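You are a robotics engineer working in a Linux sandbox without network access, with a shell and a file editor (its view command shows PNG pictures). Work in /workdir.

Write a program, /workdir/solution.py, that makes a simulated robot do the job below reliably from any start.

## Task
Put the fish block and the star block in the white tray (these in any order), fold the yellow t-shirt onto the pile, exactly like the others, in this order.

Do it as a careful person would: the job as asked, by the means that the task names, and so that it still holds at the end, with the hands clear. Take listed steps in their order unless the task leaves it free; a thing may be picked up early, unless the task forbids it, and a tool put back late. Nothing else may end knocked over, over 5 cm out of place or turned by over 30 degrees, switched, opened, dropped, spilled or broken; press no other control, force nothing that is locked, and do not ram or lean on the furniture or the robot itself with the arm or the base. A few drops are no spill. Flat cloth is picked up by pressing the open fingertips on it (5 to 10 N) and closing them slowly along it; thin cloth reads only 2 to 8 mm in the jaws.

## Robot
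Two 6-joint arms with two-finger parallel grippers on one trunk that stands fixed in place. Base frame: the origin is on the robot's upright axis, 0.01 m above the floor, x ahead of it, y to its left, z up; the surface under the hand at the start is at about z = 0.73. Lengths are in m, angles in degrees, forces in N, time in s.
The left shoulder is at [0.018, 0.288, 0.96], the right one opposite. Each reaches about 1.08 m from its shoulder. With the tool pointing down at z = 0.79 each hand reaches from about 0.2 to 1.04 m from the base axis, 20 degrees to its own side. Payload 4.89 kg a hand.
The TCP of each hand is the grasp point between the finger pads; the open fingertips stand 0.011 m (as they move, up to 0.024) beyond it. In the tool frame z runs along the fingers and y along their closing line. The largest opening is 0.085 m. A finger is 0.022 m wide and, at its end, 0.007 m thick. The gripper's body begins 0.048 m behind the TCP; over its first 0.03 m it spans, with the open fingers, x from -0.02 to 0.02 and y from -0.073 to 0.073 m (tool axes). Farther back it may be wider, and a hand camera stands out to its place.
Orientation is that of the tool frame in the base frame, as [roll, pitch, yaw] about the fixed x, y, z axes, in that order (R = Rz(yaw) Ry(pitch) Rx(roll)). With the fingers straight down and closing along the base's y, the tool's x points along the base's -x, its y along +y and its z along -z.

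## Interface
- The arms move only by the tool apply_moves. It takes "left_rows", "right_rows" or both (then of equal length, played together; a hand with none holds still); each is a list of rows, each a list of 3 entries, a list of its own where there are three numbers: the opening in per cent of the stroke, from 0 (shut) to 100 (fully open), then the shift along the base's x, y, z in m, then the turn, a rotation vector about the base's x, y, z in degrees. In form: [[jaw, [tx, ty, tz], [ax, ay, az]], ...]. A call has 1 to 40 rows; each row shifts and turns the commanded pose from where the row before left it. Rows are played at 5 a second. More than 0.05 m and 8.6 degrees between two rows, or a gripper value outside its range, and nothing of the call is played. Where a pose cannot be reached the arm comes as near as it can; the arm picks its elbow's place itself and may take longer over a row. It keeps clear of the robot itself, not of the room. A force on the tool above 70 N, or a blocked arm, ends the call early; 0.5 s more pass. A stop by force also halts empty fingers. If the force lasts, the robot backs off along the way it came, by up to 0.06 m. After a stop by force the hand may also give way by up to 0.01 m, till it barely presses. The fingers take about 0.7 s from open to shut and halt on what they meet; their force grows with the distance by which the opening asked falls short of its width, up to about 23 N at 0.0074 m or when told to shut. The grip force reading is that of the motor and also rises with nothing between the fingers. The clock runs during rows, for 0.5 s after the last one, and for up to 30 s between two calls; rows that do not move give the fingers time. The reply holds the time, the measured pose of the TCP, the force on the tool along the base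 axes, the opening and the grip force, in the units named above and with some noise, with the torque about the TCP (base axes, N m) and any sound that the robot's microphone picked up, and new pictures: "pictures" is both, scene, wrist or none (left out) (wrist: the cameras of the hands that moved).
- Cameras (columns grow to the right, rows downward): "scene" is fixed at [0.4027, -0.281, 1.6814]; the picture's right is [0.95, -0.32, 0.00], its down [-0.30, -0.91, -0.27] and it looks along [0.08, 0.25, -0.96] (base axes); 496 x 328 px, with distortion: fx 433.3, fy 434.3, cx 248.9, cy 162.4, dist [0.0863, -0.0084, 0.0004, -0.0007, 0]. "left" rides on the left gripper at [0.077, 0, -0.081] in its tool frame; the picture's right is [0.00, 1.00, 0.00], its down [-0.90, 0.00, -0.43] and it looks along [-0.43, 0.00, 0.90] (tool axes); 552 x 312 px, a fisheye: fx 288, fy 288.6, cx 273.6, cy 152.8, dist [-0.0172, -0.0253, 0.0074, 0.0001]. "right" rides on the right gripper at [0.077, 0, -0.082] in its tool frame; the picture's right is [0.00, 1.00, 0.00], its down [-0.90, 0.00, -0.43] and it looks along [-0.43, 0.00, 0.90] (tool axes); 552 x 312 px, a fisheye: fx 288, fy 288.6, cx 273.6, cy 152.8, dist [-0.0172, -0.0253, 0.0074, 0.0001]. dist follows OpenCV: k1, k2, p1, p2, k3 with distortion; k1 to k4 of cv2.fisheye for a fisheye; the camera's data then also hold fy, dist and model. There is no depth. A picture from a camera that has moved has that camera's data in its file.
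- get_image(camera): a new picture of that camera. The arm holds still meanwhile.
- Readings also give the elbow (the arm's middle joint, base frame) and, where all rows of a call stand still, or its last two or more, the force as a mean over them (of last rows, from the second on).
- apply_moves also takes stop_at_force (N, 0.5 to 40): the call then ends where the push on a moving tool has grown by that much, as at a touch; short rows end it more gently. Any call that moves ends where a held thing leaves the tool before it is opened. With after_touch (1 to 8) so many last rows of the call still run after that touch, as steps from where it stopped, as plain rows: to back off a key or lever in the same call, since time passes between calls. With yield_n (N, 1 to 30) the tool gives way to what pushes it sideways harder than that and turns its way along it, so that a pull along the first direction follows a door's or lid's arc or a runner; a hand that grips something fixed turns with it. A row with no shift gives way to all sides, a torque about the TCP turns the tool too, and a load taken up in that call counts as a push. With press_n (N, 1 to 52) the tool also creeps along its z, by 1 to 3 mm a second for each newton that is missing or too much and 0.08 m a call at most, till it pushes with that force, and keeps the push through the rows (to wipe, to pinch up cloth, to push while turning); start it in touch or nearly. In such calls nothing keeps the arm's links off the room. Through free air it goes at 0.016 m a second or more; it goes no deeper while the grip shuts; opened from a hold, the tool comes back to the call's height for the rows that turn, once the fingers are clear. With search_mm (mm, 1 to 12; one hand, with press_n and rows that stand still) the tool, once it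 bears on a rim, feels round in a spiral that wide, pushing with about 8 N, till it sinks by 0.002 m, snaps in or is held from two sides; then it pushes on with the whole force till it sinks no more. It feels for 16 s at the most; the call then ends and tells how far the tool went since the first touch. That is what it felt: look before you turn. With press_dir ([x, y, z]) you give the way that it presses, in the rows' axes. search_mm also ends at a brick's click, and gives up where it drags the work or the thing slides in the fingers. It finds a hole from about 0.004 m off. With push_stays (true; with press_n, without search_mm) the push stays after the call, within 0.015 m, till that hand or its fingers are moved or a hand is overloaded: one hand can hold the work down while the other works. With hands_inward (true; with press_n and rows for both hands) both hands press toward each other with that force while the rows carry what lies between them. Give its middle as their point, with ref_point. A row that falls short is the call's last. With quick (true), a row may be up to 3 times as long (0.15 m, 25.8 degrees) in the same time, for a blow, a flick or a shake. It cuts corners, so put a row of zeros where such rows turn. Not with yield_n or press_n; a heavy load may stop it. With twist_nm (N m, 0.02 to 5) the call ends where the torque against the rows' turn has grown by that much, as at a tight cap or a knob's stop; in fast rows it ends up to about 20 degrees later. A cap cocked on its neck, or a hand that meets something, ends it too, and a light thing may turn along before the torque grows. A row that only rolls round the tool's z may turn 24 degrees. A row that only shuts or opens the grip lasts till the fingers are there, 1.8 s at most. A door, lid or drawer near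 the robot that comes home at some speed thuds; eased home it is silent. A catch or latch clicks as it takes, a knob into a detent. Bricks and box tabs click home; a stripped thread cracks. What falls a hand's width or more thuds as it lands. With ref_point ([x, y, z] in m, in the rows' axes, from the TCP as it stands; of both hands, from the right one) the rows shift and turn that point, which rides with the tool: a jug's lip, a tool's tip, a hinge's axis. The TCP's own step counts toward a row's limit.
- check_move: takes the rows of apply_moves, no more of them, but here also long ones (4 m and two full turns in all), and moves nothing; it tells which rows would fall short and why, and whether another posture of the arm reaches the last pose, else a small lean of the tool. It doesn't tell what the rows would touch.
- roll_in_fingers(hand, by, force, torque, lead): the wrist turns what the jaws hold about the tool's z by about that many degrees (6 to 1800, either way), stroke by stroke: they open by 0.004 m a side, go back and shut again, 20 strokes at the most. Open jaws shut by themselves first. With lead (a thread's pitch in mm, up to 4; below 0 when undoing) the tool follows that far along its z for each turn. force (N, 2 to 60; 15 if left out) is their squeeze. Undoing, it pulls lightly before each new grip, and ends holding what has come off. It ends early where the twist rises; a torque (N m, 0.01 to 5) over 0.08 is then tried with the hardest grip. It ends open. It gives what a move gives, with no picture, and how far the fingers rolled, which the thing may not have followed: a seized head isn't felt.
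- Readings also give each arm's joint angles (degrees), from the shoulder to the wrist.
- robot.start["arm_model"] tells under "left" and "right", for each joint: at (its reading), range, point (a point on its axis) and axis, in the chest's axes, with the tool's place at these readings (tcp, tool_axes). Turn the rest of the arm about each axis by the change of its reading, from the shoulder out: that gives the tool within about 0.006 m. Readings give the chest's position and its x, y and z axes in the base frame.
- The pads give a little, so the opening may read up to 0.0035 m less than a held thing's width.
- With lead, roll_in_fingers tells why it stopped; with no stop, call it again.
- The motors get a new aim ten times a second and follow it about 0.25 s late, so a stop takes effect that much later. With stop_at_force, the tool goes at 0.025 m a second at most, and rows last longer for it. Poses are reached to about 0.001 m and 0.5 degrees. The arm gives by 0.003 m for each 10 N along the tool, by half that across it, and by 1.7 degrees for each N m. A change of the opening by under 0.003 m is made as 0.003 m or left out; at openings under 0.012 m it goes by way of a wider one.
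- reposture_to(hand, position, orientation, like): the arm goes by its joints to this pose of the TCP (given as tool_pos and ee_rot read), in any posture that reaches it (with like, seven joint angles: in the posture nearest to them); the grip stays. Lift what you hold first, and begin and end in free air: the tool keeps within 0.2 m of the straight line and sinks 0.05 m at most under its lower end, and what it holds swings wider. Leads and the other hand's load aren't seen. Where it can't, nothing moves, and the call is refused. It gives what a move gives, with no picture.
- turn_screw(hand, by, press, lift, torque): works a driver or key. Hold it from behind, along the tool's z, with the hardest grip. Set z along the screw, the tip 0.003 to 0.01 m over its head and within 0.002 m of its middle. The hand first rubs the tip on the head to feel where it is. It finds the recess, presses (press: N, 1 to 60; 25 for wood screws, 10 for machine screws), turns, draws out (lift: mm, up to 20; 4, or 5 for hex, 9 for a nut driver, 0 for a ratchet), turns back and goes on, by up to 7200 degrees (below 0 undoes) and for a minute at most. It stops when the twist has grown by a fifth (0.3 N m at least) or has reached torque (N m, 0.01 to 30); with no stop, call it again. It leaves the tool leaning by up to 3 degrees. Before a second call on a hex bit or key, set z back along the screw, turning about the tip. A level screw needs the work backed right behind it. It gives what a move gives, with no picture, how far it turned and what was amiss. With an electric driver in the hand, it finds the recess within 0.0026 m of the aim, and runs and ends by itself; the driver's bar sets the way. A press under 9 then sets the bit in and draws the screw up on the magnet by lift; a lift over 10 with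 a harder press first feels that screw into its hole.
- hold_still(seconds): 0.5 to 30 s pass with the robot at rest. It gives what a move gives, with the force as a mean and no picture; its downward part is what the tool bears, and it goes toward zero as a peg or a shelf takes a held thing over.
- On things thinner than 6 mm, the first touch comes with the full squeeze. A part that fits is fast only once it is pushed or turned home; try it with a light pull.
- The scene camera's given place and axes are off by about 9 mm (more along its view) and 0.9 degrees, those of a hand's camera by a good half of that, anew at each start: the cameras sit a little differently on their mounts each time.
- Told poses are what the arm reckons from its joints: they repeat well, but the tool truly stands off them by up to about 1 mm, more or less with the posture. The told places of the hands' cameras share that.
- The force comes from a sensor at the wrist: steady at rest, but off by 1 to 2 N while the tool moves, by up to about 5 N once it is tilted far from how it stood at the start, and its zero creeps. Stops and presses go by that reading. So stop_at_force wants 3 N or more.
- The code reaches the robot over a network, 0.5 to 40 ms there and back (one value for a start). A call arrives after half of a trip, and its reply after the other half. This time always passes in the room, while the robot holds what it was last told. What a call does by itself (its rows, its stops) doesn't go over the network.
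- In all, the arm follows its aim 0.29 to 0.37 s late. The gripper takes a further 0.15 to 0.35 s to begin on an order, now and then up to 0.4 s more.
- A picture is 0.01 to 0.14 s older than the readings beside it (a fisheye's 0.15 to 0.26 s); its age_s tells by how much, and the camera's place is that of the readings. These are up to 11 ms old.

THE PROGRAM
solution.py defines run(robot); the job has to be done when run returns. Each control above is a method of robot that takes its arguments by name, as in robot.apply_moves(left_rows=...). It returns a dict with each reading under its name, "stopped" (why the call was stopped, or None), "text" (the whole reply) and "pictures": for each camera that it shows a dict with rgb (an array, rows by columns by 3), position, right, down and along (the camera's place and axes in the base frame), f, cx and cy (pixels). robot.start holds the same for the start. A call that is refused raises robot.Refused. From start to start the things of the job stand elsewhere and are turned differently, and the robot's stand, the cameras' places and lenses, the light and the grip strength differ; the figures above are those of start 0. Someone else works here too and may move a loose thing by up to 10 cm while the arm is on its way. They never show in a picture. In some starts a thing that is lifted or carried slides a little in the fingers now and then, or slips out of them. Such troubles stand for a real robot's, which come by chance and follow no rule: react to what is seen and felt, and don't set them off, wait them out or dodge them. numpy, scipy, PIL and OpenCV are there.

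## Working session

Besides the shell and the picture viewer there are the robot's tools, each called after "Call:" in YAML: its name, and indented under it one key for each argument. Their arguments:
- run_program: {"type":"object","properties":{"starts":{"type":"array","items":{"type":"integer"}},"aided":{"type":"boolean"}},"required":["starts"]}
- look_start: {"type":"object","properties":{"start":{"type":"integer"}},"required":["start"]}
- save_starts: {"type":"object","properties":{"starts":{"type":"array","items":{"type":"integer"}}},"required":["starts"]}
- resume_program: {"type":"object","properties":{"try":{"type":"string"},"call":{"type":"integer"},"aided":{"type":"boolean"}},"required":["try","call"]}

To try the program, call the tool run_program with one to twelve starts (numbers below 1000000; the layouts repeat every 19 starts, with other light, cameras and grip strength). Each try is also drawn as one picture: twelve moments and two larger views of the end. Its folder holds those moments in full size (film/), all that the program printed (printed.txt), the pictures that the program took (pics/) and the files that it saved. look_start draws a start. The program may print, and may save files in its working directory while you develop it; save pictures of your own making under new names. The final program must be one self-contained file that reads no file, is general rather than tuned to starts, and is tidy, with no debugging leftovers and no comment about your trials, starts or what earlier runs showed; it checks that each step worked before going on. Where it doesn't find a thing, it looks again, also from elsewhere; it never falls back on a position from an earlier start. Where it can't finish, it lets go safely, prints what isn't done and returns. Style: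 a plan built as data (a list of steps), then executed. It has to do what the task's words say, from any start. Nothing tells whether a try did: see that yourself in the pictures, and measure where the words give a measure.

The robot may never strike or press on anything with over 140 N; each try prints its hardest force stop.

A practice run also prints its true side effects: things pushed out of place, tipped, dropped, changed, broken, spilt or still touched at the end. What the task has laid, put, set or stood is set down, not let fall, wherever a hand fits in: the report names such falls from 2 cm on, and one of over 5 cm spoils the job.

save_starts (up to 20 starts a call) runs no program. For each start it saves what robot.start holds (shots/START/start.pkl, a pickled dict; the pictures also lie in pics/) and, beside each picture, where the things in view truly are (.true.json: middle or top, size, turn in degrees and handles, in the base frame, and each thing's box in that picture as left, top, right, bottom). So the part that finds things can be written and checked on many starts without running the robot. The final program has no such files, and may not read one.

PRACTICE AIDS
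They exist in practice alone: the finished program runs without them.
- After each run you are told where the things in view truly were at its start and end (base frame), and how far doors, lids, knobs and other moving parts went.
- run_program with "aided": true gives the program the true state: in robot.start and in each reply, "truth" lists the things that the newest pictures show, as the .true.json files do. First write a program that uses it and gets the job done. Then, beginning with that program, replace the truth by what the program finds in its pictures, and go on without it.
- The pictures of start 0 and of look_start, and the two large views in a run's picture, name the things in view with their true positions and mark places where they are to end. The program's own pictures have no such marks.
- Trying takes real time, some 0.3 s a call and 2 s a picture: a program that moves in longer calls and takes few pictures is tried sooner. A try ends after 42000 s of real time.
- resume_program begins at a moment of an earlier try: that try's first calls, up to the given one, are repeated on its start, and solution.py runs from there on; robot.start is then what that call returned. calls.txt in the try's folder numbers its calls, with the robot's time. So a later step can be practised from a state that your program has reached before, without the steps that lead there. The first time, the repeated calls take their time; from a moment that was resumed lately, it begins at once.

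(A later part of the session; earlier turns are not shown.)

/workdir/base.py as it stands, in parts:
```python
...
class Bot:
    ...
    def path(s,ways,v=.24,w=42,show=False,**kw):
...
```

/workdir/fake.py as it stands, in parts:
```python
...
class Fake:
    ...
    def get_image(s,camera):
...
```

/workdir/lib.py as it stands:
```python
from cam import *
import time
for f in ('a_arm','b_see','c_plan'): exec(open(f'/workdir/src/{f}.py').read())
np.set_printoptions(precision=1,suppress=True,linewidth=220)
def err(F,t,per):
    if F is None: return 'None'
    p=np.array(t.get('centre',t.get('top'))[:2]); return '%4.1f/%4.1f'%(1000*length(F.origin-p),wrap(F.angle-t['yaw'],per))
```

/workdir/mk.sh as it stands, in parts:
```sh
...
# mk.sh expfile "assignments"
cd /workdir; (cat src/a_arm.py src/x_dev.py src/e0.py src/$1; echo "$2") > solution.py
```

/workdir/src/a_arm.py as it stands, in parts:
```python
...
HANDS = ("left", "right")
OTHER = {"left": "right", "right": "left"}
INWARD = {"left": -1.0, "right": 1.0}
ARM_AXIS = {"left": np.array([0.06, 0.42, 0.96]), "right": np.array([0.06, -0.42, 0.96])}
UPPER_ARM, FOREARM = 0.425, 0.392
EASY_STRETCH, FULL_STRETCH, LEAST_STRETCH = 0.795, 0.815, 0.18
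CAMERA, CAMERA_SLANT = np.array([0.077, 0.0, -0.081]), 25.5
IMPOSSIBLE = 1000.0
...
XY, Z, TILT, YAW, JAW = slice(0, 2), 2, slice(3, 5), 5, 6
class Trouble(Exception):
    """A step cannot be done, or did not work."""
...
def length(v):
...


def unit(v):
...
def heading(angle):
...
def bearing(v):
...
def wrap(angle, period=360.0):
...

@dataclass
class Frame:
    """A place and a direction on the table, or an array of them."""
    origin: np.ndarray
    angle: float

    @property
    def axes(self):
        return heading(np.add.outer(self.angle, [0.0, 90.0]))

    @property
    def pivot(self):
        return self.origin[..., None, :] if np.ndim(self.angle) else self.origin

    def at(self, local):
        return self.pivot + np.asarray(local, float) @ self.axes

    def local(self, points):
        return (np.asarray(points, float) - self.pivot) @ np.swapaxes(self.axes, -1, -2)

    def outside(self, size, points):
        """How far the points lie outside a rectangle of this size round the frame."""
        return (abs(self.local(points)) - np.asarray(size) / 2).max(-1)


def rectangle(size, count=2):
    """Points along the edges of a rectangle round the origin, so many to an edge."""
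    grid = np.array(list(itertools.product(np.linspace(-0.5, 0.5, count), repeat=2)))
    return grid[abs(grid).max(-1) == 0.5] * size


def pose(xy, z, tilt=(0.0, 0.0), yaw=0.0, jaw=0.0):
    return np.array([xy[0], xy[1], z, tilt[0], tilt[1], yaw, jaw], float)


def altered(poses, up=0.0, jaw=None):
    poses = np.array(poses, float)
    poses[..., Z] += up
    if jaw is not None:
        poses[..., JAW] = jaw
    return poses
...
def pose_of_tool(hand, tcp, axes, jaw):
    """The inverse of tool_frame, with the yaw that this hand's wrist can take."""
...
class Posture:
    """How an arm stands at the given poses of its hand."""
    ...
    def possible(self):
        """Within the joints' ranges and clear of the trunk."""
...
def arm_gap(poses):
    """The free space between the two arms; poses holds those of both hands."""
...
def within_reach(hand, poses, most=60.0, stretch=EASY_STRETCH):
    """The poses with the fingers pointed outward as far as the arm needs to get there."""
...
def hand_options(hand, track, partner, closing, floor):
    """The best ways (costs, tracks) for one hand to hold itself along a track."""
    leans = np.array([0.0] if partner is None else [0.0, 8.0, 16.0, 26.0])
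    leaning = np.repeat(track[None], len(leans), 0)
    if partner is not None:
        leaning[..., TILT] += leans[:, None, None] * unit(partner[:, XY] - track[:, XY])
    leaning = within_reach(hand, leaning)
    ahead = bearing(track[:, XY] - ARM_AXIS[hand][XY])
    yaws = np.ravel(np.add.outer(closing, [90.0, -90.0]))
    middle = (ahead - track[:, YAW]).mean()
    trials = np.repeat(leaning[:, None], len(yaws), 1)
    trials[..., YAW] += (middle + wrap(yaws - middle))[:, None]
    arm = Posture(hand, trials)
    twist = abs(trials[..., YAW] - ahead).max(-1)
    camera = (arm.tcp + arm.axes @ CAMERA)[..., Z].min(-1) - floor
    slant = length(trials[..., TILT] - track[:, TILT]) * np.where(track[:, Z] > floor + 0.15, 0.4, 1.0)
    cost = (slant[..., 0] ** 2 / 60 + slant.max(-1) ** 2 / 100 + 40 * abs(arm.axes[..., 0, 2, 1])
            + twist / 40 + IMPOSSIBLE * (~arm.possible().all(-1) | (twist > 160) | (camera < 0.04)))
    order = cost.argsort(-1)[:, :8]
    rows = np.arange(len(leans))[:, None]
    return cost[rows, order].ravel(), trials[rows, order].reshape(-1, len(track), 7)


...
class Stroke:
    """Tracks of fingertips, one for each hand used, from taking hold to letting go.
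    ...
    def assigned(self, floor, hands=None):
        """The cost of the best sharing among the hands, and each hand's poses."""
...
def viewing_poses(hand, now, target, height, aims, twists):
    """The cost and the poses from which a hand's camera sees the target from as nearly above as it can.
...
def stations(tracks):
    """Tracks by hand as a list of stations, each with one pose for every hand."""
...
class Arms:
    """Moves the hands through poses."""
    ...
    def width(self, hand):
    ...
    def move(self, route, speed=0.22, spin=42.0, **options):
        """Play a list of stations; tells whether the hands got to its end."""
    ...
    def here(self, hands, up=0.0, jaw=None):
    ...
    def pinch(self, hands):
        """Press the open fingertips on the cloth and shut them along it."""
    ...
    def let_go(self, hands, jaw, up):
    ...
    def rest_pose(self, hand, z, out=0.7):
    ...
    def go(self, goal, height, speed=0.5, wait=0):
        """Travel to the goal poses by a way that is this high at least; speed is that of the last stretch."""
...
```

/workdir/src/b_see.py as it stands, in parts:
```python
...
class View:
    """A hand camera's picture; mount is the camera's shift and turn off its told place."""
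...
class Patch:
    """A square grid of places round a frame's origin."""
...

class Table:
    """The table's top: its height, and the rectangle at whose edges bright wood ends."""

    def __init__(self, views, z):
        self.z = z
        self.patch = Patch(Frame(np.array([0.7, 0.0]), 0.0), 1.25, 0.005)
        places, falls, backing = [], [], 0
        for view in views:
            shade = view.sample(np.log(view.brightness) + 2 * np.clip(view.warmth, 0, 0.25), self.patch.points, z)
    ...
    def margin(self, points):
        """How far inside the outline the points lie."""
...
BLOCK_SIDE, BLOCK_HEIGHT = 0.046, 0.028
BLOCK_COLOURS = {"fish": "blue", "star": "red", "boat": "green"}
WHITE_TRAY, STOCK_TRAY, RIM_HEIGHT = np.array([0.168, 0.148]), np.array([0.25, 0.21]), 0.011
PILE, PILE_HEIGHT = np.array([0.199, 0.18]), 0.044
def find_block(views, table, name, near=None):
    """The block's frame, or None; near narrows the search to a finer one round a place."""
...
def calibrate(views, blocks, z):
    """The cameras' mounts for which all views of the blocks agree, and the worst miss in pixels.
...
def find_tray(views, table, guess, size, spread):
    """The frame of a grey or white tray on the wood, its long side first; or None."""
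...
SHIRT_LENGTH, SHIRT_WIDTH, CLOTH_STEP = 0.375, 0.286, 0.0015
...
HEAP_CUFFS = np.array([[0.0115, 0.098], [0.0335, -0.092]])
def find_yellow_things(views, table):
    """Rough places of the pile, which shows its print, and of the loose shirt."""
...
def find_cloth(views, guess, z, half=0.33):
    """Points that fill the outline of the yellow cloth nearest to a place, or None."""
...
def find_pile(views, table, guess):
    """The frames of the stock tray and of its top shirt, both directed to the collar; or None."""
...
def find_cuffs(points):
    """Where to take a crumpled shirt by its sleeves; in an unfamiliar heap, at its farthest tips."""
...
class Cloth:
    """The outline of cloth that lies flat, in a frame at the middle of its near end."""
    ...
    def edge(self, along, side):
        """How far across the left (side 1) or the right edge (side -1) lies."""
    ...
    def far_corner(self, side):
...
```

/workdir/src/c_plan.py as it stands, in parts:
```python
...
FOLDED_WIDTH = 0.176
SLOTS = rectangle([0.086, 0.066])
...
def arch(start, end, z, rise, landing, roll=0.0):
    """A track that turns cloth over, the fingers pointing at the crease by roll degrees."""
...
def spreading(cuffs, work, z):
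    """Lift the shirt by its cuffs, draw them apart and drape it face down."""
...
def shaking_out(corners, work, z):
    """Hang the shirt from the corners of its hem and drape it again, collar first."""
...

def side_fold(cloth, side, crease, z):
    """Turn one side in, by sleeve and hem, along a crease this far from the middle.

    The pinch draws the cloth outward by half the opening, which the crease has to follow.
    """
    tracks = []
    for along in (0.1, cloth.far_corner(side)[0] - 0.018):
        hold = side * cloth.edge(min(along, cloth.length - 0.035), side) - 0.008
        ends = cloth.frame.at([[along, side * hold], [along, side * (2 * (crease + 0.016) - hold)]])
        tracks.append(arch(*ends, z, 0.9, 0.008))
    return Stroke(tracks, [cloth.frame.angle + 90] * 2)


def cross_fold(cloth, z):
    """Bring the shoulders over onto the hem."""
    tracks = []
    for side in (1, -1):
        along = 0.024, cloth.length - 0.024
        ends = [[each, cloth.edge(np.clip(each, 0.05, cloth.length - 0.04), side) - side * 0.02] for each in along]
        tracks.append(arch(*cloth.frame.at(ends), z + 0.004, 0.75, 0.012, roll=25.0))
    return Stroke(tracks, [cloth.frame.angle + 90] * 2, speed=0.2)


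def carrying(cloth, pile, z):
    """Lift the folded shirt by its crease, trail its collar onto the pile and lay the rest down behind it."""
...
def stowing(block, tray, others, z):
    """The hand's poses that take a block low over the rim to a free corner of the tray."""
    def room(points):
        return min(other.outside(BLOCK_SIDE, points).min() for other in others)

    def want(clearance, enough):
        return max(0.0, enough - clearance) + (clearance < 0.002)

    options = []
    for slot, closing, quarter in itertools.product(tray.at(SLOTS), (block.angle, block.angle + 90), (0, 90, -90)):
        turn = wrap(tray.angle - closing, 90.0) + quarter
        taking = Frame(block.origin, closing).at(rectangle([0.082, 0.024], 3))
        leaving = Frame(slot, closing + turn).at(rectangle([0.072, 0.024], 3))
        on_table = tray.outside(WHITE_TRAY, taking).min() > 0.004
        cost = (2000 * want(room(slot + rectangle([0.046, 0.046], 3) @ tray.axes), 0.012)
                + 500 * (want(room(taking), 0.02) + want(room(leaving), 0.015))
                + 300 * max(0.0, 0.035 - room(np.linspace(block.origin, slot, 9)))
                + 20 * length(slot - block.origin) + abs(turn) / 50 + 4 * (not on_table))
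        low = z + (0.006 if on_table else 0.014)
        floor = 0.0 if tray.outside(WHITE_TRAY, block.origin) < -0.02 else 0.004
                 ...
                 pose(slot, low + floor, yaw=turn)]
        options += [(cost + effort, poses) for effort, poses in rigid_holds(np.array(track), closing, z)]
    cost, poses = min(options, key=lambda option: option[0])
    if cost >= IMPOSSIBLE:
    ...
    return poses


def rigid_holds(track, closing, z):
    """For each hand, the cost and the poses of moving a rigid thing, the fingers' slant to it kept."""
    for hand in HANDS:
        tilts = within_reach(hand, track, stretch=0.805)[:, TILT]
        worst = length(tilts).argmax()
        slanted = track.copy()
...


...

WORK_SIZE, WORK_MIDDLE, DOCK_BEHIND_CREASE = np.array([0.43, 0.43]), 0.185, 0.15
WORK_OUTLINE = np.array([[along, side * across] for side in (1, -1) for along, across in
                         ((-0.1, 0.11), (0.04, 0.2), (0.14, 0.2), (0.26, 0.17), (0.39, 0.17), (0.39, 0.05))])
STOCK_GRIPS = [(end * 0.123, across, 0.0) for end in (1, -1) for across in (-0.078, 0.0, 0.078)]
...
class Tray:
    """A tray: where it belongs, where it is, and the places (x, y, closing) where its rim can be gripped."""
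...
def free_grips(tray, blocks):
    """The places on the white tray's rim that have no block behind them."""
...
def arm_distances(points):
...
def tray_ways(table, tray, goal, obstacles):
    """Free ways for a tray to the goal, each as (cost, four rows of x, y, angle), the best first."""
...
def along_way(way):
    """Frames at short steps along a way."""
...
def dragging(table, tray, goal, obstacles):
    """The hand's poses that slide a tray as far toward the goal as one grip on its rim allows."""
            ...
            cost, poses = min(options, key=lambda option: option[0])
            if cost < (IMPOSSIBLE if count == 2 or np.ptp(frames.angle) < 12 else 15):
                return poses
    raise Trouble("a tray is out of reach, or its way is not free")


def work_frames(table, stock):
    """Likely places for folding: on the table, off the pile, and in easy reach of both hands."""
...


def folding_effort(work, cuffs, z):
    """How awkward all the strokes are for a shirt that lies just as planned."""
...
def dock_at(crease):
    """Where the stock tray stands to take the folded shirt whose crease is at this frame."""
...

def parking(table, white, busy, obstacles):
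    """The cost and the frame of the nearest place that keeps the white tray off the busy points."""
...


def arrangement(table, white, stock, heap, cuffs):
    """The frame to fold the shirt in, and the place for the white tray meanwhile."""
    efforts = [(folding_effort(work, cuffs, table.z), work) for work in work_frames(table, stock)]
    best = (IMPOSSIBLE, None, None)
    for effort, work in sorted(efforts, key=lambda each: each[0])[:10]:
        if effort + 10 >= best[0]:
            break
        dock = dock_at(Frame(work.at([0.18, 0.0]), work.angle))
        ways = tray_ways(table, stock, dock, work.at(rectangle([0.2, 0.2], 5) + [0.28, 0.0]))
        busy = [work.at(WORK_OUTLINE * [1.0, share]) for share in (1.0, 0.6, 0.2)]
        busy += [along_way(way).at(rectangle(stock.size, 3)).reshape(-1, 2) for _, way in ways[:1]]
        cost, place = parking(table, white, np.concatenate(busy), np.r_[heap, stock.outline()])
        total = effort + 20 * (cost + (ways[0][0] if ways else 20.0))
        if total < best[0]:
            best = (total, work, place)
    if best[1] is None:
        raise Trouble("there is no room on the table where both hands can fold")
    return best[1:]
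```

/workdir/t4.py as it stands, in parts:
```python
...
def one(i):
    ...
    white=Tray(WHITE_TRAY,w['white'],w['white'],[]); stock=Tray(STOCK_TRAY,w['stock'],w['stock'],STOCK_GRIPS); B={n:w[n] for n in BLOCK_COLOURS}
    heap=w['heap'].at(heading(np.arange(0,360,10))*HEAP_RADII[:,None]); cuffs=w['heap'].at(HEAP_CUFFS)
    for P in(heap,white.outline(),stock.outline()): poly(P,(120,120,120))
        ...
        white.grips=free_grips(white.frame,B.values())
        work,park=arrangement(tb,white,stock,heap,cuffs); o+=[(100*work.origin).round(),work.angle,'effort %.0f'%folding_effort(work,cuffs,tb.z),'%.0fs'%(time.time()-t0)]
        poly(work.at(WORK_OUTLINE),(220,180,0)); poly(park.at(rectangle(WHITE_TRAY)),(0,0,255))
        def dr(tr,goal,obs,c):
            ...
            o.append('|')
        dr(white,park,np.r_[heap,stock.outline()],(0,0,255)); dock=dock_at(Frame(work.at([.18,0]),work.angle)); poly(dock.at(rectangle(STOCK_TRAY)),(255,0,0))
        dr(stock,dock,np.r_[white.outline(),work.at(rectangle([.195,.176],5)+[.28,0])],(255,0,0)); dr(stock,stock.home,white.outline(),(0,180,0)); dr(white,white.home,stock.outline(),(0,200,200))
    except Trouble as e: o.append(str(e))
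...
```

```bash
cd /workdir; python - <<'E'
s=open('src/a_arm.py').read()
s=s.replace("40 * abs(arm.axes[..., 0, 2, 1])","200 * arm.axes[..., 0, 2, 1] ** 2").replace("= 0.795, 0.815, 0.18","= 0.803, 0.815, 0.18")
open('src/a_arm.py','w').write(s)
s=open('src/c_plan.py').read()
a=s.index('def side_fold'); b=s.index('def cross_fold')
s=s[:a]+'''def side_fold(cloth, side, crease, z, draw=0.0):
    """Turn one side in, by sleeve and hem, along a crease this far from the middle.

    draw: how far the shirt is first slid toward that side. The pinch itself
    slides it by nearly half the opening, which the crease has to follow.
    """
    tracks = []
    for along in (0.1, cloth.far_corner(side)[0] - 0.018):
        hold = side * cloth.edge(min(along, cloth.length - 0.035), side) - 0.008
        start, drawn, end = cloth.frame.at([[along, side * across] for across in
                                            (hold, hold + draw, 2 * (crease + 0.016) - hold + draw)])
        track = arch(drawn, end, z + 0.004, 0.9, 0.005)
        tracks.append([pose(start, z)] + track)
    return Stroke(tracks, [cloth.frame.angle + 90] * 2)


'''+s[b:]
s=s.replace("WORK_SIZE, WORK_MIDDLE, DOCK_BEHIND_CREASE = np.array([0.43, 0.43]), 0.185, 0.15","CREASE, DOCK_BEHIND_CREASE = 0.18, 0.15")
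s=s.replace("((-0.1, 0.11), (0.04, 0.2)","((-0.02, 0.08), (0.04, 0.2)")
s=s.replace("within_reach(hand, track, stretch=0.805)","within_reach(hand, track, stretch=0.811)")
a=s.index('def work_frames'); b=s.index('def parking')
s=s[:a]+'''@dataclass
class Workplace:
    """The frame that the shirt is spread in, and how far the first side fold draws it to the left."""
    frame: Frame
    draw: float

    @property
    def first_side(self):
        return 1 if self.draw > 0 else -1

    def outline(self):
        return self.frame.at(np.r_[WORK_OUTLINE, rectangle(STOCK_TRAY, 3) + [CREASE - DOCK_BEHIND_CREASE, self.draw]])

    def dock(self):
        return Frame(self.frame.at([CREASE - DOCK_BEHIND_CREASE, self.draw]), self.frame.angle)

    def shape(self, first, width, across):
        return self.frame.at(rectangle([0.37 - first, width], 30) + [(0.37 + first) / 2, across])

    def effort(self, cuffs, z):
        """How awkward all the strokes are for a shirt that lies just as planned."""
        flat, drawn, strip, packet = [Cloth(self.shape(*each), self.frame.angle) for each in (
            (0.0, 0.33, 0.0), (0.0, 0.33, self.draw), (0.0, 0.17, self.draw), (CREASE, 0.17, self.draw))]
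        effort = 100 * abs(self.draw)
        for stroke in (cross_fold(strip, z), carrying(packet, self.dock(), z),
                       side_fold(flat, self.first_side, 0.088, z, abs(self.draw)),
                       side_fold(drawn, -self.first_side, 0.088, z),
                       shaking_out(self.frame.at([[0.3, 0.13], [0.3, -0.13]]), self.frame, z),
                       spreading(cuffs, self.frame, z)):
            if effort < IMPOSSIBLE:
                effort += stroke.assigned(z)[0]
        return effort


def likely_workplaces(table, stock):
    """Workplaces on the table, off the pile, and in easy reach of both hands."""
    places = np.stack(np.meshgrid(np.arange(0.3, 1.0, 0.02), np.arange(-0.7, 0.7, 0.02)), -1).reshape(-1, 2)
    found = []
    for angle, draw in itertools.product(np.arange(-180.0, 180.0, 15.0), (-0.08, -0.04, 0.0, 0.04, 0.08)):
        work = Workplace(Frame(places, np.full(len(places), angle)), draw)
        outline, side = work.outline(), work.first_side
        room = np.minimum(table.margin(outline), stock.frame.outside(stock.size, outline) - 0.02).min(-1)
        cost = 0.5 * np.maximum(0.045 - room, 0) + IMPOSSIBLE * (room < 0.015) + 0.1 * abs(draw)
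        for pair in map(work.frame.at, (
                ((-0.04, draw + 0.07), (-0.04, draw - 0.07)), ((0.35, draw + 0.07), (0.35, draw - 0.07)),
                ((0.1, side * 0.18), (0.35, side * 0.14)), ((0.1, draw - side * 0.17), (0.35, draw - side * 0.13)))):
            strain = np.maximum(abs(arm_distances(pair) - 0.6) - 0.18, 0) ** 2
            cost += np.minimum(strain[:, 0, 0] + strain[:, 1, 1], strain[:, 0, 1] + strain[:, 1, 0])
            cost += IMPOSSIBLE * (pair[..., 0].min(-1) < 0.33)
        found.append((cost.min(), Workplace(Frame(places[cost.argmin()], angle), draw)))
    return [work for cost, work in sorted(found, key=lambda each: each[0])[:50] if cost < IMPOSSIBLE]


'''+s[b:]
a=s.index('def arrangement')
s=s[:a]+'''def arrangement(table, white, stock, heap, cuffs):
    """The workplace for the shirt, and the place for the white tray meanwhile."""
    efforts = [(work.effort(cuffs, table.z), work) for work in likely_workplaces(table, stock)]
    best = (IMPOSSIBLE, None, None)
    for effort, work in sorted(efforts, key=lambda each: each[0])[:14]:
        if effort + 8 >= best[0]:
            break
        ways = tray_ways(table, stock, work.dock(), work.shape(CREASE, 0.2, work.draw)[::5])
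        outline = work.outline()
        busy = [outline, (outline + outline.mean(0)) / 2]
        busy += [along_way(way).at(rectangle(stock.size, 3)).reshape(-1, 2) for _, way in ways[:1]]
        cost, place = parking(table, white, np.concatenate(busy), np.r_[heap, stock.outline()])
        total = effort + 10 * (cost + (ways[0][0] if ways else 40.0))
        if total < best[0]:
            best = (total, work, place)
    if best[1] is None:
        raise Trouble("there is no room on the table where both hands can fold")
    return best[1:]


def reachable_cuffs(cuffs):
    """The cuffs' places; one that its hand cannot get at is moved toward that hand."""
    distances = arm_distances(cuffs)
    hands = HANDS if distances.diagonal().max() < distances[::-1].diagonal().max() + 0.03 else HANDS[::-1]
    out = cuffs - [ARM_AXIS[hand][XY] for hand in hands]
    return cuffs - unit(out) * np.where(length(out) > 1.0, length(out) - 0.92, 0.0)[:, None]
'''
open('src/c_plan.py','w').write(s)
s=open('t4.py').read()
s=s.replace("cuffs=w['heap'].at(HEAP_CUFFS)","cuffs=reachable_cuffs(w['heap'].at(HEAP_CUFFS))")
s=s.replace("work,park=arrangement(tb,white,stock,heap,cuffs); o+=[(100*work.origin).round(),work.angle,'effort %.0f'%folding_effort(work,cuffs,tb.z)","wp,park=arrangement(tb,white,stock,heap,cuffs); work=wp.frame; o+=[(100*work.origin).round(),work.angle,wp.draw,'effort %.0f'%wp.effort(cuffs,tb.z)")
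s=s.replace("work.at(WORK_OUTLINE)","wp.outline()").replace("dock_at(Frame(work.at([.18,0]),work.angle))","wp.dock()").replace("+[.28,0]","+[.28,wp.draw]")
open('t4.py','w').write(s)
E
cat > src/d_job.py <<'E'


# ---------------------------------------------------------------- the job

ANY_TWIST = np.arange(-150.0, 151.0, 30.0)
TRIES = 4


class Job:
    """What is known of the table and the things on it, and the skills that work on them."""

    def __init__(self, robot):
        self.robot = robot
        self.arms = Arms(robot)
        self.mounts = {hand: np.zeros(6) for hand in HANDS}
        self.z = 0.74
        self.table = self.white = self.stock = self.work = self.cloth = self.heap = self.pile = None
        self.blocks = {}

    # ------------------------------------------------------------ looking

    def snap(self, hand):
        return View(self.robot.get_image(camera=hand)["pictures"][hand], self.mounts[hand])

    def look(self, place, height, aims=(-10.0,), hands=HANDS, twists=ANY_TWIST):
        """Views of a place from above, with the other hand out of the way."""
        target, views = np.r_[place, self.z], []
        options = {hand: viewing_poses(hand, self.arms.now[hand], target, height, aims, twists) for hand in hands}
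        hand = min(options, key=lambda hand: options[hand][0])
        aside = self.arms.rest_pose(OTHER[hand], self.z + 0.2, np.clip(INWARD[hand] * place[1] + 0.45, 0.4, 0.9))
        for stand in options[hand][1]:
            self.arms.go({hand: stand, OTHER[hand]: aside}, self.z + 0.12, wait=2)
            views.append(self.snap(hand))
        return views

    def seek(self, what, finder, place, height, aims=(-10.0,)):
        """What the finder makes of views of a place; where it finds nothing, of higher and turned ones."""
        for higher, twists in ((0.0, ANY_TWIST), (0.06, (60.0, 90.0)), (0.12, (-60.0, -90.0))):
            views = self.look(place, height + higher, aims, twists=twists)
            found = finder(views) if views else None
            if found is not None:
                return found
        raise Trouble(f"{what} is not to be found")

    def overview(self, out=0.33):
        views = []
        for x, tilt in ((0.5, -22.0), (0.62, 6.0), (0.74, 32.0)):
            self.arms.go({hand: pose((x, -out * INWARD[hand]), self.z + 0.55, (tilt, 0.0), jaw=100.0)
                          for hand in HANDS}, self.z + 0.15, wait=2)
            views += [self.snap(hand) for hand in HANDS]
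        return views

    def see_white_tray(self):
        """Find the white tray and the blocks in and round it; gives the names of those that are seen."""
        def finder(views):
            frame = find_tray(views, self.table, self.white.frame.origin, WHITE_TRAY, 0.12)
            return frame and (frame, {name: find_block(views, self.table, name, frame.origin) for name in self.blocks})

        frame, blocks = self.seek("the white tray", finder, self.white.frame.origin, 0.3)
        self.white.frame = Frame(frame.origin, self.white.frame.angle + wrap(frame.angle - self.white.frame.angle, 180))
        seen = {name: block for name, block in blocks.items() if block}
        self.blocks.update(seen)
        self.white.grips = free_grips(self.white.frame, self.blocks.values())
        return list(seen)

    def see_block(self, name):
        for _ in range(2):
            near = self.blocks[name].origin
            try:
                self.blocks[name] = self.seek("it", lambda views: find_block(views, self.table, name, near), near, 0.24)
                return self.blocks[name]
            except Trouble:
                self.blocks[name] = find_block(self.overview(), self.table, name) or self.blocks[name]
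        raise Trouble(f"the {name} block is not to be found")

    def see_pile(self, near):
        return self.seek("the pile", lambda views: find_pile(views, self.table, near), near, 0.36, (0.0, -20.0))

    def see_stock_tray(self):
        last = self.stock.frame
        frame = self.seek("the pile's tray", lambda views: find_tray(views, self.table, last.origin, STOCK_TRAY, 0.1),
                          last.origin, 0.36, (0.0, -20.0))
        self.stock.frame = Frame(frame.origin, last.angle + wrap(frame.angle - last.angle, 180.0))

    def see_shirt(self, near, up, height, aims=(-10.0,)):
        return self.seek("the shirt", lambda views: find_cloth(views, near, self.z + up), near, height, aims)

    def see_flat(self, up, guides=(0.5, 0.5)):
        points = self.see_shirt(self.work.frame.at([0.18, self.work.draw / 2]), up, 0.46, (2.0, -22.0))
        self.cloth = Cloth(points, self.work.frame.angle, guides)
        return self.cloth

    # ------------------------------------------------------------ getting to know the table

    def survey(self):
        for out in (0.33, 0.18, 0.5):
            views = self.overview(out)
            self.table = Table(views, self.z)
            self.blocks = {name: find_block(views, self.table, name) for name in BLOCK_COLOURS}
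            shirts = find_yellow_things(views, self.table)
            if shirts and all(self.blocks.values()):
                self.pile, self.heap = shirts
                return
        raise Trouble("the blocks and the shirts are not all to be seen")

    def feel_table(self):
        places = self.table.patch.points[::4, ::4].reshape(-1, 2)
        things = np.array([self.pile, self.heap] + [block.origin for block in self.blocks.values()])
        room = np.minimum(length(places[:, None] - things).min(-1) - 0.2, self.table.margin(places) - 0.04)
        spot = places[(np.minimum(room, 0.05) - 0.1 * abs(arm_distances(places).min(-1) - 0.55)
                       - (places[:, 0] < 0.35)).argmax()]
        hand = HANDS[arm_distances(spot).argmin()]
        self.arms.go({hand: pose(spot, self.z + 0.04, yaw=bearing(spot - ARM_AXIS[hand][XY]))}, self.z + 0.1, 0.15)
        if self.arms.move([self.arms.here([hand], -0.08)], speed=0.02, stop_at_force=4):
            raise Trouble("the table is not to be felt")
        self.arms.move([{**self.arms.here([hand]), "rows": 6}], press_n=3)
        self.z = self.table.z = self.arms.now[hand][Z]

    def calibrate_cameras(self):
        for _ in range(3):
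            places = {name: block.origin for name, block in self.blocks.items()}
            middle = np.mean(list(places.values()), 0)
            views = {hand: [view for height, aim, twist in ((0.26, -10, -70), (0.4, -6, 0), (0.24, -10, 70), (0.33, -14, 140))
                            for view in self.look(middle, height, [aim], [hand], [twist * INWARD[hand]])]
                     for hand in HANDS}
            mounts, worst = calibrate(views, places, self.z)
            self.blocks = {name: find_block(views["right"], self.table, name, place) or self.blocks[name]
                           for name, place in places.items()}
            if worst < 4:
                self.mounts = mounts
                return
        raise Trouble("the cameras' views do not agree")

    def note_trays(self):
        try:
            frame, _ = self.see_pile(self.pile)
        except Trouble:
            self.pile, self.heap = self.heap, self.pile
            frame, _ = self.see_pile(self.pile)
        self.stock = Tray(STOCK_TRAY, frame, frame, STOCK_GRIPS)
        near = self.blocks["boat"].origin
        frame = self.seek("the white tray", lambda views: find_tray(views, self.table, near, WHITE_TRAY, 0.1), near, 0.36)
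        self.white = Tray(WHITE_TRAY, frame, frame, [])

    # ------------------------------------------------------------ blocks and trays

    def is_stowed(self, name, slack=0.02):
        """Whether the block lies inside the rim, and near a corner so that it leaves room."""
        block, tray = self.blocks[name], self.white.frame
        return (tray.outside(WHITE_TRAY, block.at(rectangle(BLOCK_SIDE))).max() < -0.001
                and length(tray.at(SLOTS) - block.origin).min() < slack)

    def stow(self, name):
        for _ in range(2 * TRIES):
            if name in self.see_white_tray() and self.is_stowed(name):
                return
            block = self.see_block(name)
            others = [other for other in self.blocks.values() if other is not block]
            (hand, track), = stowing(block, self.white.frame, others, self.z).items()
            if self.grasp(hand, track[0], 78.0, 40.0, BLOCK_SIDE):
                if self.arms.move(stations({hand: track[1:3]}), speed=0.15):
                    self.arms.move([{hand: track[3]}], stop_at_force=5)
                self.blocks[name] = Frame(self.arms.now[hand][XY], self.white.frame.angle)
                self.arms.let_go([hand], 66.0, 0.07)
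        raise Trouble(f"the {name} block does not stay in the fingers or the tray")

    def grasp(self, hand, stand, wide, shut, thickness):
        """Feel down round something this thick and shut the fingers; where that fails, draw back."""
        arms = self.arms
        arms.go({hand: altered(stand, 0.042, wide)}, self.z + 0.11, 0.15)
        if arms.move([{hand: altered(stand, 0.0, wide)}], stop_at_force=5):
            arms.move([{hand: altered(stand, 0.0, shut)}, {"rows": 4}])
            if -0.004 < arms.width(hand) - thickness < 0.005 and arms.width(hand) > 0.0015:
                return True
        arms.let_go([hand], wide, 0.07)
        return False

    def slide(self, tray, see, goal, obstacles, tolerance):
        """Slide a tray to the goal by its rim; see() finds it anew."""
        for _ in range(2 * TRIES):
            see()
            if length(tray.outline() - goal.at(rectangle(tray.size, 6))).max() < tolerance:
                return
            (hand, track), = dragging(self.table, tray, goal, obstacles).items()
            if self.grasp(hand, track[0], 21.0, 0.0, 0.0045):
                self.arms.move(stations({hand: track[1:]}), speed=0.14, spin=30.0)
                end = self.arms.now[hand]
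                moved = Frame(end[XY], tray.frame.angle + end[YAW] - track[0, YAW])
                tray.frame = Frame(moved.at(-tray.frame.local(track[0, XY])), moved.angle)
                self.arms.let_go([hand], 17.0, 0.08)
        raise Trouble("a tray does not go where it should")

    def make_room(self):
        points = self.see_shirt(self.heap, 0.01, 0.42)
        self.heap, heap = points.mean(0), hull(points)
        self.work, place = arrangement(self.table, self.white, self.stock, heap, reachable_cuffs(find_cuffs(points)))
        self.slide(self.white, self.see_white_tray, place, np.r_[heap, self.stock.outline()], 0.015)

    def fetch_pile(self):
        dock = Frame(self.cloth.frame.at([-DOCK_BEHIND_CREASE, 0.0]), self.cloth.frame.angle)
        self.slide(self.stock, self.see_stock_tray, dock, np.r_[hull(self.cloth.points), self.white.outline()], 0.012)

    def return_trays(self):
        for tray, see, other in ((self.stock, self.see_stock_tray, self.white), (self.white, self.see_white_tray, self.stock)):
            if tray and other and tray.frame is not tray.home:
                obstacles = other.outline() if self.cloth is None else np.r_[other.outline(), hull(self.cloth.points)]
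                self.slide(tray, see, tray.home, obstacles, 0.02)

    # ------------------------------------------------------------ the shirt

    def handle_cloth(self, stroke):
        """Pinch the cloth, lead it along the stroke and let go; tells whether the pinch took."""
        arms, tracks = self.arms, stroke.assigned(self.z)[1]
        if tracks is None:
            raise Trouble("the hands cannot get at the shirt")
        arms.go({hand: altered(track[0], 0.005, stroke.jaw) for hand, track in tracks.items()}, self.z + 0.11, 0.12)
        arms.pinch(tracks)
        held = all(arms.width(hand) > 0.0012 for hand in tracks)
        if held and not arms.move(stations(tracks)[1:], stroke.speed, 60.0):
            arms.move(stations(tracks)[-1:], stroke.speed)
        arms.let_go(tracks, 35.0, 0.05)
        return held

    def spread(self):
        for _ in range(TRIES):
            cuffs = find_cuffs(self.see_shirt(self.heap, 0.01, 0.42))
            if self.handle_cloth(spreading(cuffs, self.work.frame, self.z)):
                return
        raise Trouble("the sleeves do not stay in the fingers")

    def flatten(self):
        cloth = self.see_flat(0.004)
        for _ in range(TRIES):
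            corners = [cloth.far_corner(side) - [0.012, side * 0.012] for side in (1, -1)]
            self.handle_cloth(shaking_out(cloth.frame.at(corners), self.work.frame, self.z))
            cloth = self.see_flat(0.004)
            if cloth.length > 0.94 * SHIRT_LENGTH and cloth.width(0.3) > 0.92 * SHIRT_WIDTH:
                return
        raise Trouble("the shirt does not come flat")

    def fold_side(self, first):
        side = self.work.first_side if first else -self.work.first_side
        folded = (1.0, 0.0) if self.work.first_side > 0 else (0.0, 1.0)
        for _ in range(TRIES):
            cloth = self.cloth
            other = side * np.median([cloth.edge(along, -side) for along in (0.2, 0.25, 0.3)])
            left = (cloth.width(0.25) + FOLDED_WIDTH) / 2 if first else FOLDED_WIDTH
            done = self.handle_cloth(side_fold(cloth, side, other + left, self.z, abs(self.work.draw) * first))
            self.see_flat(0.006, folded if first or not done else (0.5, 0.5))
            if done:
                return
        raise Trouble("a side of the shirt does not fold in")

    def fold_across(self):
        for _ in range(TRIES):
            if self.handle_cloth(cross_fold(self.cloth, self.z)):
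                self.cloth = Cloth(self.see_shirt(self.cloth.frame.at([0.29, 0.0]), 0.012, 0.36), self.cloth.frame.angle)
                return
            self.see_flat(0.006)
        raise Trouble("the shirt does not fold across")

    def stack(self):
        _, pile = self.see_pile(self.stock.frame.origin)
        for _ in range(TRIES):
            if self.handle_cloth(carrying(self.cloth, pile, self.z)):
                self.cloth = None
                self.see_shirt(pile.origin, PILE_HEIGHT + 0.01, 0.4, (0.0, -20.0))
                return
        raise Trouble("the folded shirt does not stay in the fingers")

    def clear_hands(self):
        self.arms.go({hand: altered(self.arms.rest_pose(hand, self.z + 0.3, 0.42), jaw=100.0) for hand in HANDS},
                     self.z + 0.15)


# ---------------------------------------------------------------- the plan

@dataclass
class Step:
    what: str
    skill: object
    arguments: tuple = ()
    always: bool = False


PLAN = [
    Step("look over the table", Job.survey),
    Step("feel the table's height", Job.feel_table),
    Step("calibrate the hand cameras", Job.calibrate_cameras),
    Step("note where the trays stand", Job.note_trays),
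    Step("put the fish block in the white tray", Job.stow, ("fish",)),
    Step("put the star block in the white tray", Job.stow, ("star",)),
    Step("make room for folding", Job.make_room),
    Step("spread the shirt", Job.spread),
    Step("lay the shirt flat", Job.flatten),
    Step("fold the first side in", Job.fold_side, (True,)),
    Step("fold the second side in", Job.fold_side, (False,)),
    Step("fold the shirt across", Job.fold_across),
    Step("slide the pile near", Job.fetch_pile),
    Step("lay the shirt on the pile", Job.stack),
    Step("slide the trays back", Job.return_trays, always=True),
    Step("take the hands away", Job.clear_hands, always=True),
]


def run(robot):
    job, going = Job(robot), True
    for step in PLAN:
        if not (going or step.always):
            print(f"Not done: {step.what}.")
            continue
        try:
            step.skill(job, *step.arguments)
        except (Trouble, robot.Refused) as trouble:
            print(f"Not done: {step.what}: {trouble}.")
            going = False
E
python - <<'E'
s=open('/workdir/src/b_see.py').read()
s=s.replace('''class Table:''','''def hull(points):
    """Points along the convex outline of these."""
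    corners = cv2.approxPolyDP(cv2.convexHull(points.astype(np.float32)), 0.003, True)[:, 0].astype(float)
    return np.linspace(corners, np.roll(corners, 1, 0), 3, endpoint=False).reshape(-1, 2)


class Table:''')
open('/workdir/src/b_see.py','w').write(s)
s=open('/workdir/src/c_plan.py').read()
s=s.replace("rigid_holds(np.array(track), closing, z)]","rigid_holds(altered(track, jaw=40.0), closing, z)]")
open('/workdir/src/c_plan.py','w').write(s)
s=open('/workdir/src/d_job.py').read()
s=s.replace("78.0, 40.0, BLOCK_SIDE","78.0, BLOCK_SIDE").replace("21.0, 0.0, 0.0045","21.0, 0.0045").replace("stand, wide, shut, thickness","stand, wide, thickness").replace("{hand: altered(stand, 0.0, shut)}","{hand: stand}")
open('/workdir/src/d_job.py','w').write(s)
E
time OMP_NUM_THREADS=1 python t4.py
```

```text
0 [ 82. -16.] -165.0 -0.04 effort 46 10s l0/0 | r0/-4 | r0/4 | l0/0 |
1 [58. 34.] -60.0 -0.08 effort 60 13s r36/0 | l0/-36 | l0/36 | r36/0 |
2 [80. -8.] 150.0 0.0 effort 54 13s l0/0 | r42/0 r0/-96 | r4/96 r38/0 | l0/0 |
3 there is no room on the table where both hands can fold
4 [50. 26.] -45.0 -0.04 effort 51 14s l0/0 | l0/-34 | l0/34 | l0/0 |
5 [74.  4.] -165.0 0.0 effort 50 15s l0/0 | l0/-94 | l0/94 | l0/0 |
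6 [66.  0.] -105.0 0.0 effort 66 13s r0/0 | r4/-52 | r4/52 | r0/0 |
7 [ 84. -16.] -165.0 -0.08 effort 47 9s r0/0 | r0/-34 | r0/34 | r0/0 |
8 [48. 22.] -45.0 -0.04 effort 46 15s r10/0 | l0/3 | l2/-3 | r12/0 |
9 [54. 32.] -45.0 -0.08 effort 62 11s l2/0 | l0/-22 | l0/22 | l4/0 |
10 [50. 12.] -45.0 0.0 effort 47 13s l4/0 | l0/-7 | l0/7 | l6/0 |
11 [ 82. -18.] -165.0 -0.08 effort 46 10s r0/0 | r0/13 | r0/-13 | r0/0 |
12 [48. 24.] -45.0 -0.04 effort 50 15s r4/0 | l0/3 | l2/-3 | r6/0 |
13 [82. -4.] -165.0 0.0 effort 40 13s l0/0 | r0/-17 | r0/17 | l0/0 |
14 [ 82. -12.] -165.0 -0.04 effort 42 14s r0/0 | r0/-13 | r0/13 | r0/0 |
15 [76. -8.] 135.0 0.0 effort 49 14s l0/0 | r6/-109 | r4/109 | l0/0 |
16 [ 80. -12.] -165.0 0.0 effort 39 14s r2/0 | r0/-28 | r0/28 | l0/0 |
17 [58. 30.] -60.0 -0.04 effort 58 14s l14/0 | l6/11 | l4/-11 | l16/0 |
18 [ 78. -12.] -165.0 0.0 effort 38 10s r2/0 | r0/-50 | r0/50 | l0/0 |
40 [46. 26.] -30.0 -0.08 effort 50 12s l2/0 | l0/-6 | l0/6 | l4/0 |
48 [76. 36.] -75.0 -0.08 effort 145 7s l0/0 | a tray is out of reach, or its way is not free
64 [80. 24.] 165.0 0.08 effort 63 9s l0/0 | l30/0 l0/-110 | l0/110 l28/0 | l0/0 |
72 [50. 28.] -60.0 -0.08 effort 63 7s l2/0 | l26/11 | l24/-11 | l4/0 |
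22 [ 44. -12.] 0.0 0.04 effort 41 10s r0/0 | r2/107 | r0/-107 | r0/0 |
29 [76. 20.] -90.0 -0.08 effort 79 12s l0/0 | a tray is out of reach, or its way is not free
real	2m33.564s
user	4m44.559s
sys	0m14.234s
```

```bash
cd /workdir; python - <<'E'
s=open('src/c_plan.py').read()
s=s.replace('''            if cost < (IMPOSSIBLE if count == 2 or np.ptp(frames.angle) < 12 else 15):
''','''            far_out = arm_distances(frames.at(np.array(tray.grips)[:, XY])).min((1, 2)).max() > 0.92
            if cost < (IMPOSSIBLE if count == 2 or far_out and np.ptp(frames.angle) < 12 else 12):
''')
open('src/c_plan.py','w').write(s)
E
cat > src/x_dev.py <<'E'

# ---- development only
import time, os, pickle
np.set_printoptions(precision=3,suppress=True,linewidth=200)
START=int(os.getcwd().split('start')[-1].split('_')[0]) if 'start' in os.getcwd() else 0
def log(*a):
    with open('log.txt','a') as f: print(*a,file=f)
class Spy:
    def __init__(s,r):
        s.r=r; s.start=r.start; s.Refused=r.Refused; s.T={}; s.n=0; s.note(r.start)
    def note(s,r):
        for t in sorted(r.get('truth',[]) or [],key=lambda t:t.get('centre',[0,0,0])[2]): s.T[t['name']]=t
    def __getattr__(s,name):
        def call(**k):
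            t0=time.time(); r=getattr(s.r,name)(**k); s.n+=1; s.note(r)
            if name=='apply_moves':
                hs=[h for h in HANDS if h+'_rows' in k]
                log(f"#{s.n} t={r['t']:.1f} real {time.time()-t0:.0f}",*[x for x in k if 'rows' not in x],*[f"{h[0]} {np.array(r[h+'_tool_pos'])} F {r[h+'_contact_force']} w {r[h+'_width']}" for h in hs])
                odd=[l[:200] for l in r['text'].split('\n') if not l.startswith(('t:','left_','right_','chest','left joints','right joints','pictures','stops so far'))]
                if odd: log('ODD',odd)
            if name=='get_image': log(f'#{s.n} picture',k['camera'])
            return r
        return call
STEP=['']
def _wrap(cls,name,after):
    f=getattr(cls,name)
    def g(s,*a,**k):
        r=f(s,*a,**k); after(s,r,*a); return r
    setattr(cls,name,g)
def _look(s,r,*a): s.last=r
def _shirt(s,r,*a):
    s.k=getattr(s,'k',0)+1
    pickle.dump(dict(step=STEP[0],views=[(v.picture,v.place,v.axes) for v in s.last],points=r.astype('f4'),z=s.z,up=a[1],T=dict(s.robot.T),n=s.robot.n,mounts=s.mounts,
        work=s.work and (s.work.frame.origin,s.work.frame.angle,s.work.draw),table=(s.table.normals,s.table.offsets),blocks={n:(b.origin,b.angle) for n,b in s.blocks.items()},
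        trays=[(t.home.origin,t.home.angle,t.frame.origin,t.frame.angle) for t in (s.white,s.stock)]),open('c%02d.pkl'%s.k,'wb'))
_wrap(Job,'look',_look); _wrap(Job,'see_shirt',_shirt)
_wrap(Job,'feel_table',lambda s,r:log('INFO z',round(s.z,4),s.robot.T.get('fish block',{}).get('foot_top_z')))
_wrap(Job,'make_room',lambda s,r:log('INFO work',s.work))
_wrap(Job,'see_flat',lambda s,r,*a:log('INFO flat L %.3f A %.3f'%(r.length,r.area),np.array([r.width(a) for a in (.015,.05,.1,.2,.3,.35)]),'ang %.1f'%wrap(r.frame.angle-s.work.frame.angle)))
_wrap(Arms,'pinch',lambda s,r,h:log('INFO pinch',*[f'{k[0]} w {s.width(k)} tilt {length(s.now[k][TILT]):.0f}' for k in h]))
def _step(st):
    f=st.skill
    def g(job,*a):
        STEP[0]=st.what; log('STEP',st.what,'cpu %.0f'%time.process_time()); f(job,*a)
    st.skill=g
for st in PLAN: _step(st)
_run=run
def run(robot): _run(Spy(robot))
E
cat > mk.sh <<'E'
#!/bin/bash
# mk.sh [extra dev files]
cd /workdir; cat src/a_arm.py src/b_see.py src/c_plan.py src/d_job.py src/x_dev.py "$@" > solution.py
E
cat > fake.py <<'E'
# dry run of solution.py against a kinematic stand-in with stubbed perception: fake.py [stands]
import sys,os,pickle,numpy as np,io,contextlib,traceback
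from scipy.spatial.transform import Rotation as Rot
from multiprocessing import Pool
sys.path.insert(0,'/workdir'); import cam,cv2
W=pickle.load(open('/workdir/worlds.pkl','rb'))
def one(i):
    os.makedirs(f'/tmp/dry_start{i}',exist_ok=True); os.chdir(f'/tmp/dry_start{i}'); open('log.txt','w')
    import solution as S
    w={n:S.Frame(*v) for n,v in W[i].items()}; tb=S.Table.__new__(S.Table); tb.z=.74; T=w['table']; J=[]; worst=[1,0]
    tb.patch=S.Patch(S.Frame(np.array([0.7, 0.0]), 0.0), 1.25, 0.005); tb.normals=S.heading(T.angle+np.arange(4)*90.); tb.offsets=tb.normals@T.origin-[0,0,1.2,.81]
    class Fake:
        class Refused(Exception): pass
        def __init__(s): s.start=cam.start(i if os.path.exists(f'/workdir/shots/{i}') else 5); s.s=dict(s.start); s.s['text']='t: 0'
        def apply_moves(s,**k):
            s.s['stopped']=None; Q={}
            for h in S.HANDS:
                p=np.array(s.s[h+'_tool_pos']); R=Rot.from_euler('xyz',s.s[h+'_ee_rot'],degrees=True); m=3 if k.get('quick') else 1; Q[h]=[]
                for j,d,r in k.get(h+'_rows',[]):
                    assert np.linalg.norm(d)<=.05*m and np.linalg.norm(r)<=8.6*m,(d,r)
                    p=p+d; R=Rot.from_rotvec(r,degrees=True)*R; n=len(k[h+'_rows']); s.s[h+'_width']={40:.046,0:.004}.get(j,j*.00085); Q[h].append(S.pose_of_tool(h,p,R.as_matrix(),j))
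                    if 'stop_at_force' in k and Q[h][-1][2]<.7401: s.s['stopped']='force'; break
                Q[h]=np.array(Q[h] or [J[0].arms.now[h]])
                if not S.Posture(h,Q[h]).possible().all(): print('IMPOSSIBLE',S.STEP[0],h,S.Posture(h,Q[h]).stretch.max().round(3))
                s.s[h+'_tool_pos']=p.tolist(); s.s[h+'_ee_rot']=R.as_euler('xyz',degrees=True).tolist()
            worst[0]=min(worst[0],S.arm_gap(Q).min()); s.s['t']+=.5+n/5; worst[1]=s.s['t']; return dict(s.s)
    S._wrap(S.Job,'__init__',lambda s,r,*a:J.append(s))
    class V: picture=place=axes=None
    S.Job.snap=lambda s,h:V(); S.Table=lambda *a:tb; S.find_block=lambda v,t,n,near=None:J[0].blocks.get(n) or w[n]
    S.find_yellow_things=lambda *a:[w['stock'].origin,w['heap'].origin]; S.calibrate=lambda *a:(J[0].mounts,0)
    cur=lambda n:(lambda F:S.Frame(F.origin,F.angle))(getattr(J[0],n).frame if getattr(J[0],n) else w[n])
    S.find_tray=lambda v,t,g,size,sp:cur('white' if size is S.WHITE_TRAY else 'stock'); S.find_pile=lambda *a:(cur('stock'),cur('stock'))
    G=S.Patch(S.Frame(np.zeros(2),0),.45,.0015).points.reshape(-1,2); a,l=G.T; done=[]
    S._wrap(S.Job,'handle_cloth',lambda *x:done.append(S.STEP[0]))
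    def cloth(*x):
        if 'spread the shirt' not in done: return w['heap'].at(G[S.length(G)<np.interp(S.bearing(G),np.arange(0,360,10),S.HEAP_RADII,period=360)])
        k=J[0].work; s=k.first_side; m=(a>-.01+.4*np.maximum(abs(l)-.055,0))&(a<.365)&((abs(l)<.143)|(abs(l)<.183)&(a<.14)); d=k.draw
        m,d={'spread the shirt':((a>.04)&(a<.3)&((abs(l)<.143)|(abs(l)<.22)&(a<.1)),0),'lay the shirt flat':(m,0),'fold the first side in':(m&(s*l<.088),d+.018*s),
             'fold the second side in':(m&(abs(l)<.088),d)}.get(done[-1],((abs(l)<.088)&(a>.18)&(a<.375),d))
        return k.frame.at(G[m]+[0,d])
    S.find_cloth=cloth; out=io.StringIO()
    with contextlib.redirect_stdout(out):
        try: S.run(Fake())
        except Exception: print(traceback.format_exc()[-700:])
    return '%d gap %.3f t %.0f '%(i,*worst)+' | '.join(x for x in out.getvalue().split('\n') if x and not(x.startswith('Not done') and x.count(':')==1))
if __name__=='__main__':
    with Pool(2,maxtasksperchild=1) as P:
        for o in P.imap(one,[int(a) for a in sys.argv[1:]] or list(W)): print(o)
E
./mk.sh
time OMP_NUM_THREADS=1 python fake.py 0 1
```

```text
0 gap -0.054 t 230 
1 gap 0.012 t 236 
real	0m14.987s
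user	0m24.759s
sys	0m1.232s
```

```bash
cd /workdir; sed -i "s/            worst\[0\]=min/            if S.arm_gap(Q).min()<.004: print('GAP %.3f'%S.arm_gap(Q).min(),S.STEP[0],S.arm_gap(Q).argmin(),n)\n            worst[0]=min/" fake.py; time OMP_NUM_THREADS=1 python fake.py
```

```text
0 gap -0.054 t 230 GAP -0.054 put the fish block in the white tray 5 6 | GAP -0.054 put the fish block in the white tray 0 1 | GAP -0.054 put the fish block in the white tray 0 6 | GAP -0.047 put the fish block in the white tray 0 10
1 gap 0.012 t 236 
2 gap 0.020 t 252 
3 gap 0.200 t 70 Not done: make room for folding: there is no room on the table where both hands can fold.
4 gap 0.018 t 235 
5 gap 0.003 t 223 GAP 0.003 spread the shirt 6 33
6 gap -0.062 t 63 GAP -0.062 put the star block in the white tray 5 6 | GAP -0.062 put the star block in the white tray 0 1 | GAP -0.062 put the star block in the white tray 5 6 | Not done: put the star block in the white tray: the arms are in each other's way. | Not done: slide the trays back: the arms are in each other's way. | Not done: take the hands away: the arms are in each other's way.
7 gap 0.017 t 230 
8 gap -0.006 t 63 GAP -0.001 put the star block in the white tray 5 6 | GAP 0.004 put the star block in the white tray 0 1 | GAP -0.006 put the star block in the white tray 5 6 | Not done: put the star block in the white tray: the arms are in each other's way. | Not done: slide the trays back: the arms are in each other's way. | Not done: take the hands away: the arms are in each other's way.
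9 gap 0.018 t 238 
10 gap 0.020 t 236 
11 gap -0.023 t 50 GAP -0.019 put the fish block in the white tray 5 6 | GAP -0.017 put the fish block in the white tray 0 1 | GAP -0.023 put the fish block in the white tray 5 6 | Not done: put the fish block in the white tray: the arms are in each other's way. | Not done: slide the trays back: the arms are in each other's way. | Not done: take the hands away: the arms are in each other's way.
12 gap 0.019 t 229 
13 gap 0.020 t 224 
14 gap -0.074 t 49 GAP -0.070 put the fish block in the white tray 5 6 | GAP -0.067 put the fish block in the white tray 0 1 | GAP -0.074 put the fish block in the white tray 5 6 | Not done: put the fish block in the white tray: the arms are in each other's way. | Not done: slide the trays back: the arms are in each other's way. | Not done: take the hands away: the arms are in each other's way.
15 gap 0.019 t 224 
16 gap -0.071 t 50 GAP -0.068 put the fish block in the white tray 5 6 | GAP -0.066 put the fish block in the white tray 0 1 | GAP -0.071 put the fish block in the white tray 5 6 | Not done: put the fish block in the white tray: the arms are in each other's way. | Not done: slide the trays back: the arms are in each other's way. | Not done: take the hands away: the arms are in each other's way.
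17 gap 0.014 t 239 
18 gap 0.014 t 228 
40 gap 0.020 t 238 
48 gap 0.007 t 178 Not done: slide the pile near: a tray is out of reach, or its way is not free.
64 gap 0.013 t 139 Not done: fold the second side in: the arms are in each other's way. | Not done: slide the trays back: the arms are in each other's way. | Not done: take the hands away: the arms are in each other's way.
72 gap 0.017 t 262 
22 gap -0.045 t 64 GAP -0.029 put the star block in the white tray 5 6 | GAP -0.020 put the star block in the white tray 0 1 | GAP -0.045 put the star block in the white tray 5 6 | Not done: put the star block in the white tray: the arms are in each other's way. | Not done: slide the trays back: the arms are in each other's way. | Not done: take the hands away: the arms are in each other's way.
29 gap 0.015 t 178 Not done: slide the pile near: a tray is out of reach, or its way is not free.
real	2m12.254s
user	3m58.935s
sys	0m10.116s
```

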